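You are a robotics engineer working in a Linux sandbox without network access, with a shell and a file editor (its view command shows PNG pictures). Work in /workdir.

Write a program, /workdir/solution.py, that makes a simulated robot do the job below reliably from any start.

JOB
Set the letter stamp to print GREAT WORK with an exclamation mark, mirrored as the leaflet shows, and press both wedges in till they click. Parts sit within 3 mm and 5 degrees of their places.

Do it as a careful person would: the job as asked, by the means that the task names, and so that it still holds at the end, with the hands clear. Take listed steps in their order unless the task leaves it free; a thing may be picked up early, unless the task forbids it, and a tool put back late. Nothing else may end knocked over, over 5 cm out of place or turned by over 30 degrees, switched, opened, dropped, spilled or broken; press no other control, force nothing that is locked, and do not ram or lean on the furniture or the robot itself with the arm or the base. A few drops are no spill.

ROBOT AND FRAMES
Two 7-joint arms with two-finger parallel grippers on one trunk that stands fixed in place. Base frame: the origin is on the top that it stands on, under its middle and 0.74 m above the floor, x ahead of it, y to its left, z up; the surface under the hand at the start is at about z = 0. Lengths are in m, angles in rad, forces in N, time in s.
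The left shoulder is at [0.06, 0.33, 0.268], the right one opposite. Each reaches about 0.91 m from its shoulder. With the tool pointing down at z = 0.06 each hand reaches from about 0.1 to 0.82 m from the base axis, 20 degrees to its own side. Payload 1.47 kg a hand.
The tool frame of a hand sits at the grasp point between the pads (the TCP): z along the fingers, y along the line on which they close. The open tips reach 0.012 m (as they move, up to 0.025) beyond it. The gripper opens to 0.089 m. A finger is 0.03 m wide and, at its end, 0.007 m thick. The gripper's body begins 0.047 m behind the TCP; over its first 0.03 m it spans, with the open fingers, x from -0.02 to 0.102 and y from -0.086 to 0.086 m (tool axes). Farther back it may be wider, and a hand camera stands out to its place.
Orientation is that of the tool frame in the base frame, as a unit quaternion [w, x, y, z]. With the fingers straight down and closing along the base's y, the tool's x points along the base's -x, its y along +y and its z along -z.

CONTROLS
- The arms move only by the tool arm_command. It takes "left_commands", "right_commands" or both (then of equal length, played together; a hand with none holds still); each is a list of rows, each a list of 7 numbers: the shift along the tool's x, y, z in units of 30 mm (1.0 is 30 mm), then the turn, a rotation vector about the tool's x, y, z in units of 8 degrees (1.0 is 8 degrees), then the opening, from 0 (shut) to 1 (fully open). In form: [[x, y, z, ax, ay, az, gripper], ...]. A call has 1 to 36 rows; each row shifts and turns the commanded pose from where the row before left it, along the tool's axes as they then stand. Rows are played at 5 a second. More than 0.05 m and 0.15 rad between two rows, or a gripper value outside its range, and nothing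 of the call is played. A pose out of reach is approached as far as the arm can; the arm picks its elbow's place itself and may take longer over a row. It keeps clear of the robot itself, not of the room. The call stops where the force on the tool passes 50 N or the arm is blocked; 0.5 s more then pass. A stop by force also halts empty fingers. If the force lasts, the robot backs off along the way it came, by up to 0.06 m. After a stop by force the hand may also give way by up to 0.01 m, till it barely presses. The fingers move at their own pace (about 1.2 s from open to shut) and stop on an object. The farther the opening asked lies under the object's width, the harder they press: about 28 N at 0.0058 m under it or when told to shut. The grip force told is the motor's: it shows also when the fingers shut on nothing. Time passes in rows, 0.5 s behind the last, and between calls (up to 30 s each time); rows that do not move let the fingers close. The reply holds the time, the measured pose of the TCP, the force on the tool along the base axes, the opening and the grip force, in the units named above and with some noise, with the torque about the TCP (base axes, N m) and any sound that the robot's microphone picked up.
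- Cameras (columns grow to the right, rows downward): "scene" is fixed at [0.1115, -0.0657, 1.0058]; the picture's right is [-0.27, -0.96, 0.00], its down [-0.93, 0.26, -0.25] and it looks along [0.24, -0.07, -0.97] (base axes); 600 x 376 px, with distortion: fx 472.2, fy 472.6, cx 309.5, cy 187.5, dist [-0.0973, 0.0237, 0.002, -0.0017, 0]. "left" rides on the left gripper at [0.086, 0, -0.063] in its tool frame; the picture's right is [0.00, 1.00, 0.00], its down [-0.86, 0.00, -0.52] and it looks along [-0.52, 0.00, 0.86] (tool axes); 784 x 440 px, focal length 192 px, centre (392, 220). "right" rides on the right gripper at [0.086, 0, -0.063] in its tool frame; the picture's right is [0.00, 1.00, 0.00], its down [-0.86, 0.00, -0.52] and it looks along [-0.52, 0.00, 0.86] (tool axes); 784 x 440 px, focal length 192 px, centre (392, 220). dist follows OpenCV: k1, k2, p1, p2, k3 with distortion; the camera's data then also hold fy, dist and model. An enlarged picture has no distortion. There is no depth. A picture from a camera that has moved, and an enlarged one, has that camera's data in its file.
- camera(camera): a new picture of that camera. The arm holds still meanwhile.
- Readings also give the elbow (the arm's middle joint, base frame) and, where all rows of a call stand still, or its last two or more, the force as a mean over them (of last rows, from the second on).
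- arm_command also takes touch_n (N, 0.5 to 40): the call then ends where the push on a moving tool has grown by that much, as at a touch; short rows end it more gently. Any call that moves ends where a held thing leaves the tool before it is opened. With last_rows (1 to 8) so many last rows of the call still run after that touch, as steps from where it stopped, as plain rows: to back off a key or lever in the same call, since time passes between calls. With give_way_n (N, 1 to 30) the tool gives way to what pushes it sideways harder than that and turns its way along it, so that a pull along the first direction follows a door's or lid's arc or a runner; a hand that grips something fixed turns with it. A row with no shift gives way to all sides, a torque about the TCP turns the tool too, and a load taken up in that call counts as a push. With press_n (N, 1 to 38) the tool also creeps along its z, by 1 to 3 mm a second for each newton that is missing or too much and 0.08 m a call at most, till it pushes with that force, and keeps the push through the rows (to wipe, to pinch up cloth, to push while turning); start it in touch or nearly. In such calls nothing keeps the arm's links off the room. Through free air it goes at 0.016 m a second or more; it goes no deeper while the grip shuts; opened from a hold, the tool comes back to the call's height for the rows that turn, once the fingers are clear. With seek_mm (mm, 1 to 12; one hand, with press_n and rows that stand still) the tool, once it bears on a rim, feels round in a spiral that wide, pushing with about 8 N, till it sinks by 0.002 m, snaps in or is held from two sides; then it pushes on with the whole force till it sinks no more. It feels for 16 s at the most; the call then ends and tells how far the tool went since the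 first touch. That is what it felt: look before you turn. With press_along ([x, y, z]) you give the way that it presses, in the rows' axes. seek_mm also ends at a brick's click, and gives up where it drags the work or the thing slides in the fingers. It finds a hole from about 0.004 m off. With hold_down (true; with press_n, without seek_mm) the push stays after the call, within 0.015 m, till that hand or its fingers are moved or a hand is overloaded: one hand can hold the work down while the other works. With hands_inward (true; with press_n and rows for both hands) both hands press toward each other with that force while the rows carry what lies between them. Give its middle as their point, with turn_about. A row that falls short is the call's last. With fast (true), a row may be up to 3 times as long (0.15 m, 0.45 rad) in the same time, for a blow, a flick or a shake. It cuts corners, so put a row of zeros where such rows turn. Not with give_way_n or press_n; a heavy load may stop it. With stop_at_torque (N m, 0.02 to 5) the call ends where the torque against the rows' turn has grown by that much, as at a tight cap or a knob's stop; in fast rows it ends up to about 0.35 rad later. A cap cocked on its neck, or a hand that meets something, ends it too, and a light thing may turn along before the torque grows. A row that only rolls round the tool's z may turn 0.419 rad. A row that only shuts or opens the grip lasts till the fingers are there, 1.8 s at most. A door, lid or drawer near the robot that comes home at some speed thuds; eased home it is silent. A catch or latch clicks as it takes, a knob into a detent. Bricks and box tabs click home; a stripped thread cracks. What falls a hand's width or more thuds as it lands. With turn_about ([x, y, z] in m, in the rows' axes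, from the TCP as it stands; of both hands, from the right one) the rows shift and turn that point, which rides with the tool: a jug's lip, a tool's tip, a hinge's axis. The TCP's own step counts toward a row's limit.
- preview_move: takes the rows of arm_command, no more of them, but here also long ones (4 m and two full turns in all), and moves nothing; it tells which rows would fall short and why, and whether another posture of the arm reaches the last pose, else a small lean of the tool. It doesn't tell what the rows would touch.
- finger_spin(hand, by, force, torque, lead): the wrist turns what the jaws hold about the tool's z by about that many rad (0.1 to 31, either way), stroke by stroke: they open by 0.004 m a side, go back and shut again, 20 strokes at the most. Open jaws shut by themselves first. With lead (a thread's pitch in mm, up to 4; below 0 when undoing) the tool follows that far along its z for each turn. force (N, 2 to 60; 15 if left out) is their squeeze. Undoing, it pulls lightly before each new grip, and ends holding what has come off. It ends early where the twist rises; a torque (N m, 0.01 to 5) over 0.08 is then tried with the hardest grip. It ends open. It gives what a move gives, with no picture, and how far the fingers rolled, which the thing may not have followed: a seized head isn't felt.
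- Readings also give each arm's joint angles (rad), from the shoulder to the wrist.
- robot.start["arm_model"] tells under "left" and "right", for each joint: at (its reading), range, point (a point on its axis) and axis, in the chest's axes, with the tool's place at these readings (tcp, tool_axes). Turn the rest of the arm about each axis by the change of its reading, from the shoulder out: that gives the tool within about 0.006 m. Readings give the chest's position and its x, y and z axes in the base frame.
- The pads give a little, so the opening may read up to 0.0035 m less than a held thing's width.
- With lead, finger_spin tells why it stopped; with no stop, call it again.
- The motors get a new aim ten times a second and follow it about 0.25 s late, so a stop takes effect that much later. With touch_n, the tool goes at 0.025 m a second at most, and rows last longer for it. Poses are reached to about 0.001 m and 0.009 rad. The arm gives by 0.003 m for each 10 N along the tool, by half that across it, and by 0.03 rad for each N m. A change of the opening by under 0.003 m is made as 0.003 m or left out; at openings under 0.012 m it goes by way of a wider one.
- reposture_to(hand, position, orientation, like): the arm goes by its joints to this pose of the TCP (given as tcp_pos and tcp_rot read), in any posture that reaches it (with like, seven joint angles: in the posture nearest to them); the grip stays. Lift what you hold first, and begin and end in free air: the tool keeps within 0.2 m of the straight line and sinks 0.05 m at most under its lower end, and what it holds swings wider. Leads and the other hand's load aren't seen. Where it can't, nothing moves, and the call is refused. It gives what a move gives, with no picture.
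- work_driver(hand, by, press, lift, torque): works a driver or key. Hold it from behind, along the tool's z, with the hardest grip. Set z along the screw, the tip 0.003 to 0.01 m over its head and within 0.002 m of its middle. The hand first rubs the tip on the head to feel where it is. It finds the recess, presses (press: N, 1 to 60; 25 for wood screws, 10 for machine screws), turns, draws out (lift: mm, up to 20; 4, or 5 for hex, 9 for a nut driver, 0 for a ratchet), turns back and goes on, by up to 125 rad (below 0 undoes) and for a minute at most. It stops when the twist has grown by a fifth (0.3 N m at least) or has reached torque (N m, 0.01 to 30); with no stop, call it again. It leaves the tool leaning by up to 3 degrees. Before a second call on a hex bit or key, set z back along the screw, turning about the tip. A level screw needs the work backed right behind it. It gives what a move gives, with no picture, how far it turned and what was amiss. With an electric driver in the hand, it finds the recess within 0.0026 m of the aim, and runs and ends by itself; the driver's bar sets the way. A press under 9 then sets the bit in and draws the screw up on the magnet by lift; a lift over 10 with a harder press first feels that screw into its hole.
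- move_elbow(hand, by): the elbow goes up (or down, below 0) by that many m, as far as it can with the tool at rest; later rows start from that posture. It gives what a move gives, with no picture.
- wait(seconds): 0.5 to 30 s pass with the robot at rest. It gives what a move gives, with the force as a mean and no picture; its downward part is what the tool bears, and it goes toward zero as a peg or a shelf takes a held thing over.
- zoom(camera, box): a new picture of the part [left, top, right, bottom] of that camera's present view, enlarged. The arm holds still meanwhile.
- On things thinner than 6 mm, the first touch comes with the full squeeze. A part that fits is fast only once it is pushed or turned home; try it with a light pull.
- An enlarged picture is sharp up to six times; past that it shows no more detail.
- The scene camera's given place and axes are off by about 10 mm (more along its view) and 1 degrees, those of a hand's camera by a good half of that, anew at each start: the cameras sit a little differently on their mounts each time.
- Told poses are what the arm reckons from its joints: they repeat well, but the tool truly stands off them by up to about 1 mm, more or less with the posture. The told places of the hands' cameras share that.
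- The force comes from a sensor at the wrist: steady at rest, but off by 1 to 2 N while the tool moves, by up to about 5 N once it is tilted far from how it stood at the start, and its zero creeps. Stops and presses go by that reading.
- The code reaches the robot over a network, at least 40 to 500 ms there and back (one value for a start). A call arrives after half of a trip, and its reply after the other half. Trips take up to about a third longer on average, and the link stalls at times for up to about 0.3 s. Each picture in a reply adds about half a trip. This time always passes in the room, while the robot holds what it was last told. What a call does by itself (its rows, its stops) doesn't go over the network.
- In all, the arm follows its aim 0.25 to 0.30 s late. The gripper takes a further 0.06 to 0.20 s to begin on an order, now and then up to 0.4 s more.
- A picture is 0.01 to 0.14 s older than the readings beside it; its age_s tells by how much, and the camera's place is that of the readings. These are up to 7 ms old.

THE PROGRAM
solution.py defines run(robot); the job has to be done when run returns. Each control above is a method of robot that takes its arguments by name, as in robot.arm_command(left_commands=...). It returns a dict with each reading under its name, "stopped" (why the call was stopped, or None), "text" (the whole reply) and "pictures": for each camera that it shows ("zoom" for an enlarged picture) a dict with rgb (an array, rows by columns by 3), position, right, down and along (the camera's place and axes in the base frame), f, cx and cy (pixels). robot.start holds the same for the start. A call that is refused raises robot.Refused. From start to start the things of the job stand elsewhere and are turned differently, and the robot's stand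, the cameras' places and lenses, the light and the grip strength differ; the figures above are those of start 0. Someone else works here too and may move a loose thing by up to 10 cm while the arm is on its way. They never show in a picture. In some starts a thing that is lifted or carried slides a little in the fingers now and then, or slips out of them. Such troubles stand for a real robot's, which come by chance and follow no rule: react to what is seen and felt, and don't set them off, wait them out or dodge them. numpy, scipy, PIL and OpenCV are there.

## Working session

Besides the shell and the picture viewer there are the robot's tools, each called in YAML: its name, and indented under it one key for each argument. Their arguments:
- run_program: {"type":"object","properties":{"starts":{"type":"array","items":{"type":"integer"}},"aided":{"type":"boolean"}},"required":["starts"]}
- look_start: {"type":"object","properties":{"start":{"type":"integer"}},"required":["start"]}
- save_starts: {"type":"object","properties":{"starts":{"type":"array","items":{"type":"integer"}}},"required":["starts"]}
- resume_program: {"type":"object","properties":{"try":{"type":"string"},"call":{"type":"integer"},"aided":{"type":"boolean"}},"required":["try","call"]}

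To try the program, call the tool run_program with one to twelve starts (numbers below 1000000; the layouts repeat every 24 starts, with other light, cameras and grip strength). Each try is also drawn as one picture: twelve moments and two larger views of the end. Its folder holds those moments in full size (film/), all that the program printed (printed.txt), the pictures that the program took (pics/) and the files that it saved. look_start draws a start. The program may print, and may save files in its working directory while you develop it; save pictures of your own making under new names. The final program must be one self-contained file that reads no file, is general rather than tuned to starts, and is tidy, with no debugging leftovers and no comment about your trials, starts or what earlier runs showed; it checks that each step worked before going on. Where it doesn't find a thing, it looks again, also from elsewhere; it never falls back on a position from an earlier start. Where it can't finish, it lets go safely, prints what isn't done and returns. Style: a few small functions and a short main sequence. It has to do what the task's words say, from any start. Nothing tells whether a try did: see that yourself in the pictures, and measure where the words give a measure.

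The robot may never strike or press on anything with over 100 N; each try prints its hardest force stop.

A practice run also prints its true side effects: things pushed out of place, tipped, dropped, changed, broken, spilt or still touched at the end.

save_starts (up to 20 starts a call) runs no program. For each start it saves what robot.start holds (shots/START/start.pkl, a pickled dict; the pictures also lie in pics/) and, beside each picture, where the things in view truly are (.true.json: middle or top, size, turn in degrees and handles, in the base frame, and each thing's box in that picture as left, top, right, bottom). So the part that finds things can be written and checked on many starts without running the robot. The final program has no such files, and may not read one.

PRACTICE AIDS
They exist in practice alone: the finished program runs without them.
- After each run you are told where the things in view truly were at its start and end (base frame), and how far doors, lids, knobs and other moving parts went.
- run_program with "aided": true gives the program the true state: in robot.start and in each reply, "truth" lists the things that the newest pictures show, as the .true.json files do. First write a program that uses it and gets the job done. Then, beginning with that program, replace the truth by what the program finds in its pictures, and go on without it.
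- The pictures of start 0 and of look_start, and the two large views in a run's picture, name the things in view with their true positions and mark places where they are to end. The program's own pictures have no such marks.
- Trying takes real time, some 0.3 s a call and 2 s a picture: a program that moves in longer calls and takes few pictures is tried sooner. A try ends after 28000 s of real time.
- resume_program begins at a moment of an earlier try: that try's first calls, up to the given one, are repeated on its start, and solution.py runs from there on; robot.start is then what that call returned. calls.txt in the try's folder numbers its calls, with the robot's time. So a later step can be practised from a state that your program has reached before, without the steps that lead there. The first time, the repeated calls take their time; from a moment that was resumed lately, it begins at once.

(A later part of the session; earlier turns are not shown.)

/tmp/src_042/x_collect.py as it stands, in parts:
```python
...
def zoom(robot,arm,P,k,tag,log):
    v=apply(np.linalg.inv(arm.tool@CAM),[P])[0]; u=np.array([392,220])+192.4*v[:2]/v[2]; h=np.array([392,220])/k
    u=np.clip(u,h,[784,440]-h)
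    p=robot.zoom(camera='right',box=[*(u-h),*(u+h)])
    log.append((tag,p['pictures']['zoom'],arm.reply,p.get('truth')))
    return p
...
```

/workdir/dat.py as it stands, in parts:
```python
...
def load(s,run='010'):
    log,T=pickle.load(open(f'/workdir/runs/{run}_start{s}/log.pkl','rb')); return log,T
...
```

```bash
cd /workdir && ls runs/045_start144/pics | grep png | tr '\n' ' '; echo; ls *.md notes* 2>/dev/null; cat runs/045_start144/calls.txt | awk '{print $4}' | sort | uniq -c
```

```text
000_left.png 000_right.png 000_scene.png 006_zoom.png 009_zoom.png 013_zoom.png 016_zoom.png 020_zoom.png 023_zoom.png 031_zoom.png 032_zoom.png 033_zoom.png 034_zoom.png 035_zoom.png 036_zoom.png 038_zoom.png 039_zoom.png 040_zoom.png 041_zoom.png 042_zoom.png 044_zoom.png 045_zoom.png 048_zoom.png 049_zoom.png 050_zoom.png 053_zoom.png 055_zoom.png 061_zoom.png 071_zoom.png 072_zoom.png 078_zoom.png 085_zoom.png 094_zoom.png 095_zoom.png 105_zoom.png 112_zoom.png 122_zoom.png 123_zoom.png 133_zoom.png 140_zoom.png 149_zoom.png 150_zoom.png 160_zoom.png 166_zoom.png 174_zoom.png 175_zoom.png 185_zoom.png 192_zoom.png 200_zoom.png 201_zoom.png 211_zoom.png 217_zoom.png 235_zoom.png 243_zoom.png 244_zoom.png 254_zoom.png 260_zoom.png 268_zoom.png 269_zoom.png 279_zoom.png 285_zoom.png 303_zoom.png 311_zoom.png 312_zoom.png 321_zoom.png 327_zoom.png 335_zoom.png 336_zoom.png 345_zoom.png 352_zoom.png 359_zoom.png 360_zoom.png 370_zoom.png 376_zoom.png 393_zoom.png 400_zoom.png 401_zoom.png 410_zoom.png 421_zoom.png 441_zoom.png 449_zoom.png 450_zoom.png 459_zoom.png 
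    256 arm_command
     58 preview_move
     27 reposture_to
     80 zoom
```

```bash
cd /workdir && python - <<'E'
from PIL import Image, ImageDraw
def mont(files,out,w=520,cols=3):
    ims=[]
    for f in files:
        i=Image.open(f).convert('RGB'); i=i.resize((w,int(i.height*w/i.width))); ImageDraw.Draw(i).text((4,4),f[-30:],fill=(255,255,0)); ims.append(i)
    h=max(i.height for i in ims); rows=(len(ims)+cols-1)//cols
    M=Image.new('RGB',(cols*w,rows*h))
    for k,i in enumerate(ims): M.paste(i,((k%cols)*w,(k//cols)*h))
    M.save(out)
p='runs/045_start144/pics/%03d_zoom.png'
mont([p%n for n in (235,243,244,254,260,268,269,279,285)],'/tmp/o1.png')
E
```

```text
(no output)
```

View /tmp/o1.png

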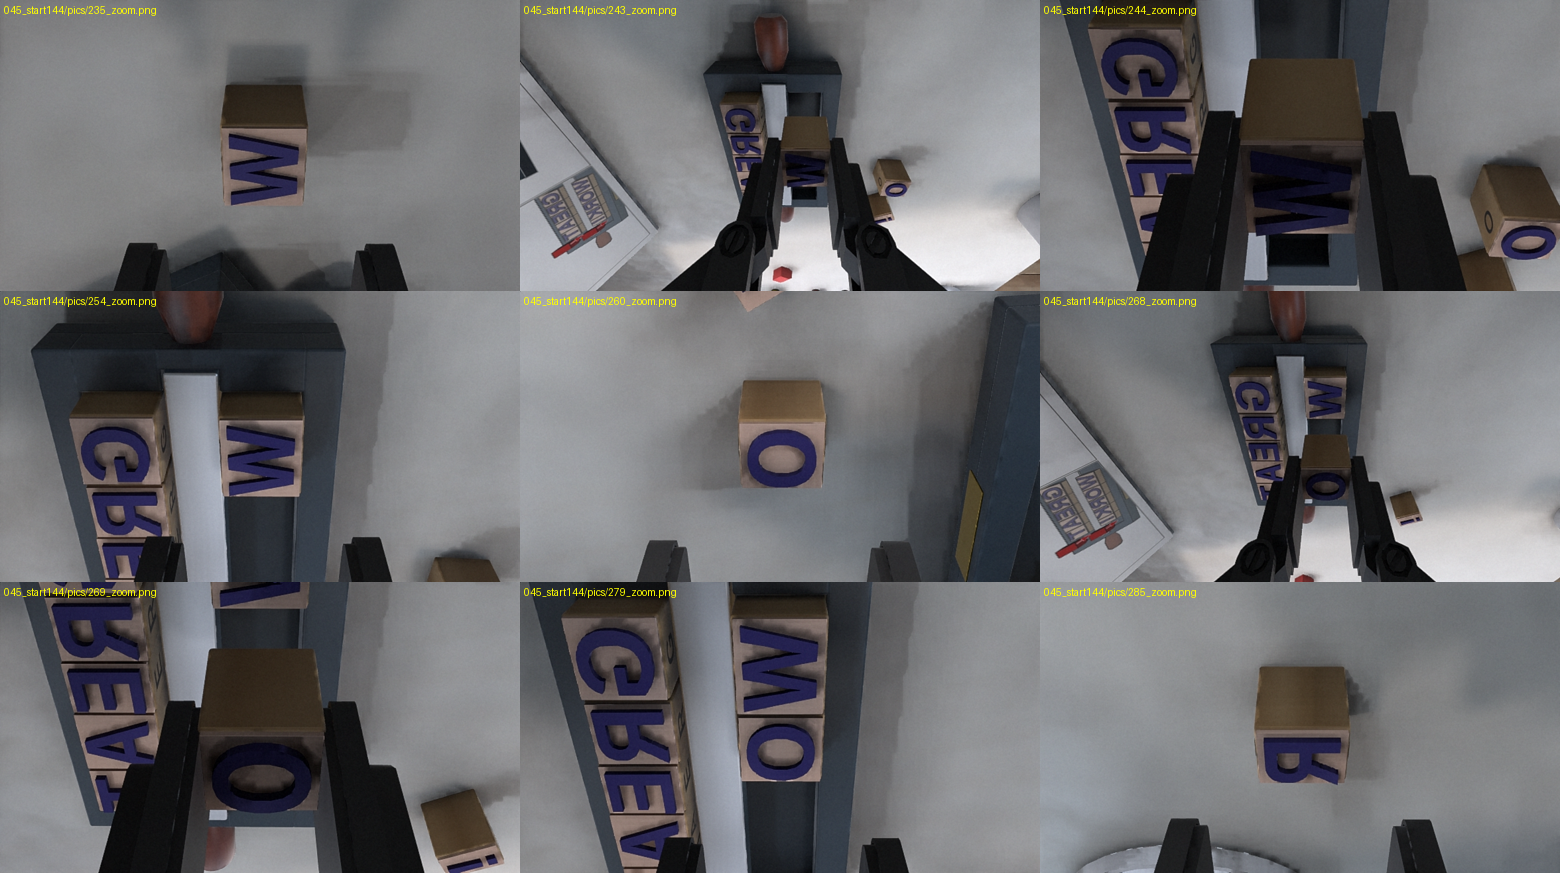

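```bash
cd /workdir && cat runs/045_start144/pics/244_zoom.json; echo; cat > /tmp/faces.py <<'E'
import json,glob,sys,numpy as np,cv2
def faces(run,c,yaw,w,last):
    c=np.array(c);a=np.radians(yaw);X=np.array([np.cos(a),np.sin(a),0]);Y=np.array([-np.sin(a),np.cos(a),0]);Z=np.array([0,0,1.])
    rows=[]
    for name,n,u,d in (('foot',-Y,X,.0117),('head',Y,-X,.0117),('+x',X,Y,w/2),('-x',-X,-Y,w/2)):
        got=[]
        for f in sorted(glob.glob(run+'/pics/*zoom.png')):
            if int(f.split('/')[-1][:3])>last: continue
            j=json.load(open(f[:-3]+'json'));P=np.array(j['position']);R=np.array([j['right'],j['down'],j['along']])
            m=c+n*d; m[2]=.0125
            v=P-m;dist=np.linalg.norm(v);cos=v@n/dist
            if cos<.25: continue
            s=np.linspace(-.024,.024,150);pts=m+s[None,:,None]*u-s[:,None,None]*Z
            q=(pts-P)@R.T
            if (q[...,2]<=0).any(): continue
            px=q[...,0]/q[...,2]*j['f']+j['cx'];py=q[...,1]/q[...,2]*j['f']+j['cy']
            if not(0<px[75,75]<784 and 0<py[75,75]<440): continue
            im=cv2.remap(cv2.imread(f),px.astype('f'),py.astype('f'),cv2.INTER_CUBIC)
            cv2.putText(im,name+' '+f.split('/')[-1][:3],(2,12),0,.45,(0,255,255))
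            got.append((cos*j['f']/dist,im))
        got.sort(key=lambda t:-t[0]);g=[i for _,i in got[:2]]
        rows+=g+[np.zeros((150,150,3),'uint8')]*(2-len(g))
    return np.hstack(rows)
out=[faces('runs/045_start144',[.229,-.068,0],-94,.0224,258),
faces('runs/045_start145',[.276,.051,0],45,.0224,250),
faces('runs/045_start149',[.468,-.207,0],139,.0224,250),
faces('runs/045_start150',[.372,-.003,0],-68,.0224,250),
faces('runs/045_start152',[.184,-.079,0],-57,.0224,250),
faces('runs/045_start151',[.37,.017,0],110,.0224,250),
faces('runs/045_start147',[.366,-.182,0],-56,.0224,250)]
cv2.imwrite('/tmp/o2.png',np.vstack(out))
E
python /tmp/faces.py
```

```text
{"position": [0.3146, -0.2437, 0.1524], "right": [-1.0, -0.0058, 0.0051], "down": [-0.0023, 0.8567, 0.516], "along": [-0.0074, 0.516, -0.8566], "f": 769.8, "cx": 388.4, "cy": -4.4, "age_s": 0.023}
```

View /tmp/o2.png

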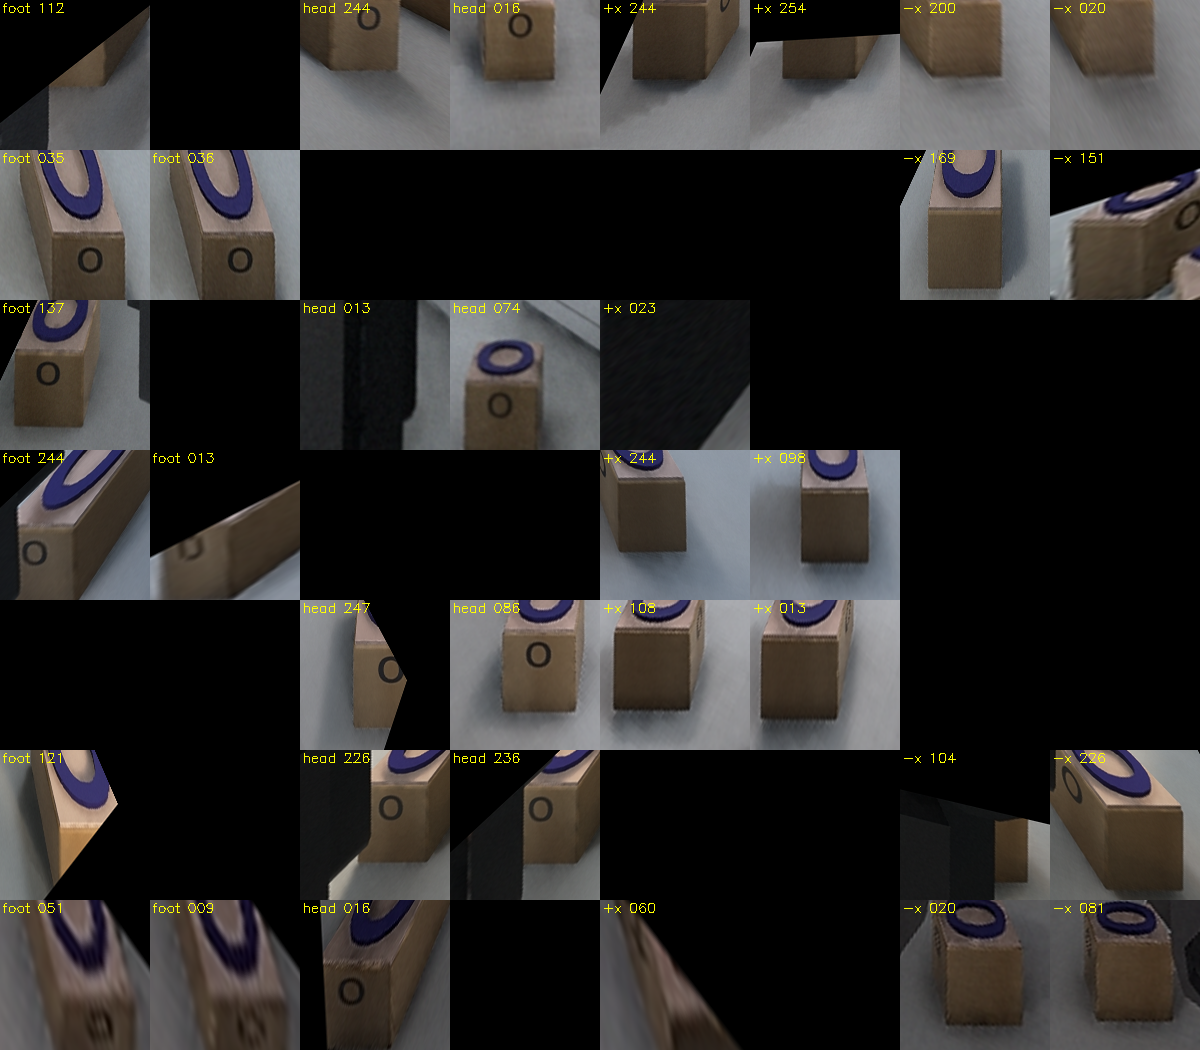

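```bash
cd /workdir && for d in runs/04[45]_start*; do [ -s $d/printed.txt ] && echo "$d: $(tr '\n' '|' < $d/printed.txt)"; done; echo; cat runs/04[45]_start*/printed.txt | grep -c "slipped"; cat runs/04[45]_start*/printed.txt | grep -c "get hold"; cat runs/04[45]_start*/printed.txt | grep -c "Not done"; ls -l --time-style=full-iso solution.py; ls -ld --time-style=full-iso runs/044_start132 runs/045_start155
```

```text
runs/044_start132: Trying again: the wedge is not where it was.|Trying again: the wedge slipped out.|
runs/044_start133: Trying again: the K is not where it was.|
runs/044_start134: Trying again: the ! is not where it was.|
runs/044_start135: Trying again: the bar lies otherwise than expected.|Trying again: the bar lies otherwise than expected.|Trying again: the bar lies otherwise than expected.|Trying again: the wedge lies otherwise than expected.|
runs/044_start137: Trying again: the wedge lies otherwise than expected.|
runs/044_start142: Trying again: the ! lies otherwise than expected.|
runs/045_start145: Trying again: the fingers did not get hold of the wedge.|
runs/045_start147: Trying again: the bar lies otherwise than expected.|
runs/045_start148: Trying again: the bar is not where it was.|
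runs/045_start149: Trying again: the bar lies otherwise than expected.|Trying again: the wedge slipped out.|
runs/045_start150: Trying again: the bar is not where it was.|
runs/045_start151: Trying again: the bar lies otherwise than expected.|Trying again: the E slipped out.|Trying again: the fingers did not get hold of the T.|Trying again: the wedge lies otherwise than expected.|Trying again: the wedge lies otherwise than expected.|

3
2
0
-rw-r--r-- 1 agent agent 74490 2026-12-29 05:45:39.322608415 +0000 solution.py
drwxr-xr-x 4 agent agent 4096 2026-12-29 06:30:33.954722070 +0000 runs/044_start132
drwxr-xr-x 4 agent agent 4096 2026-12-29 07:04:15.462807334 +0000 runs/045_start155
```

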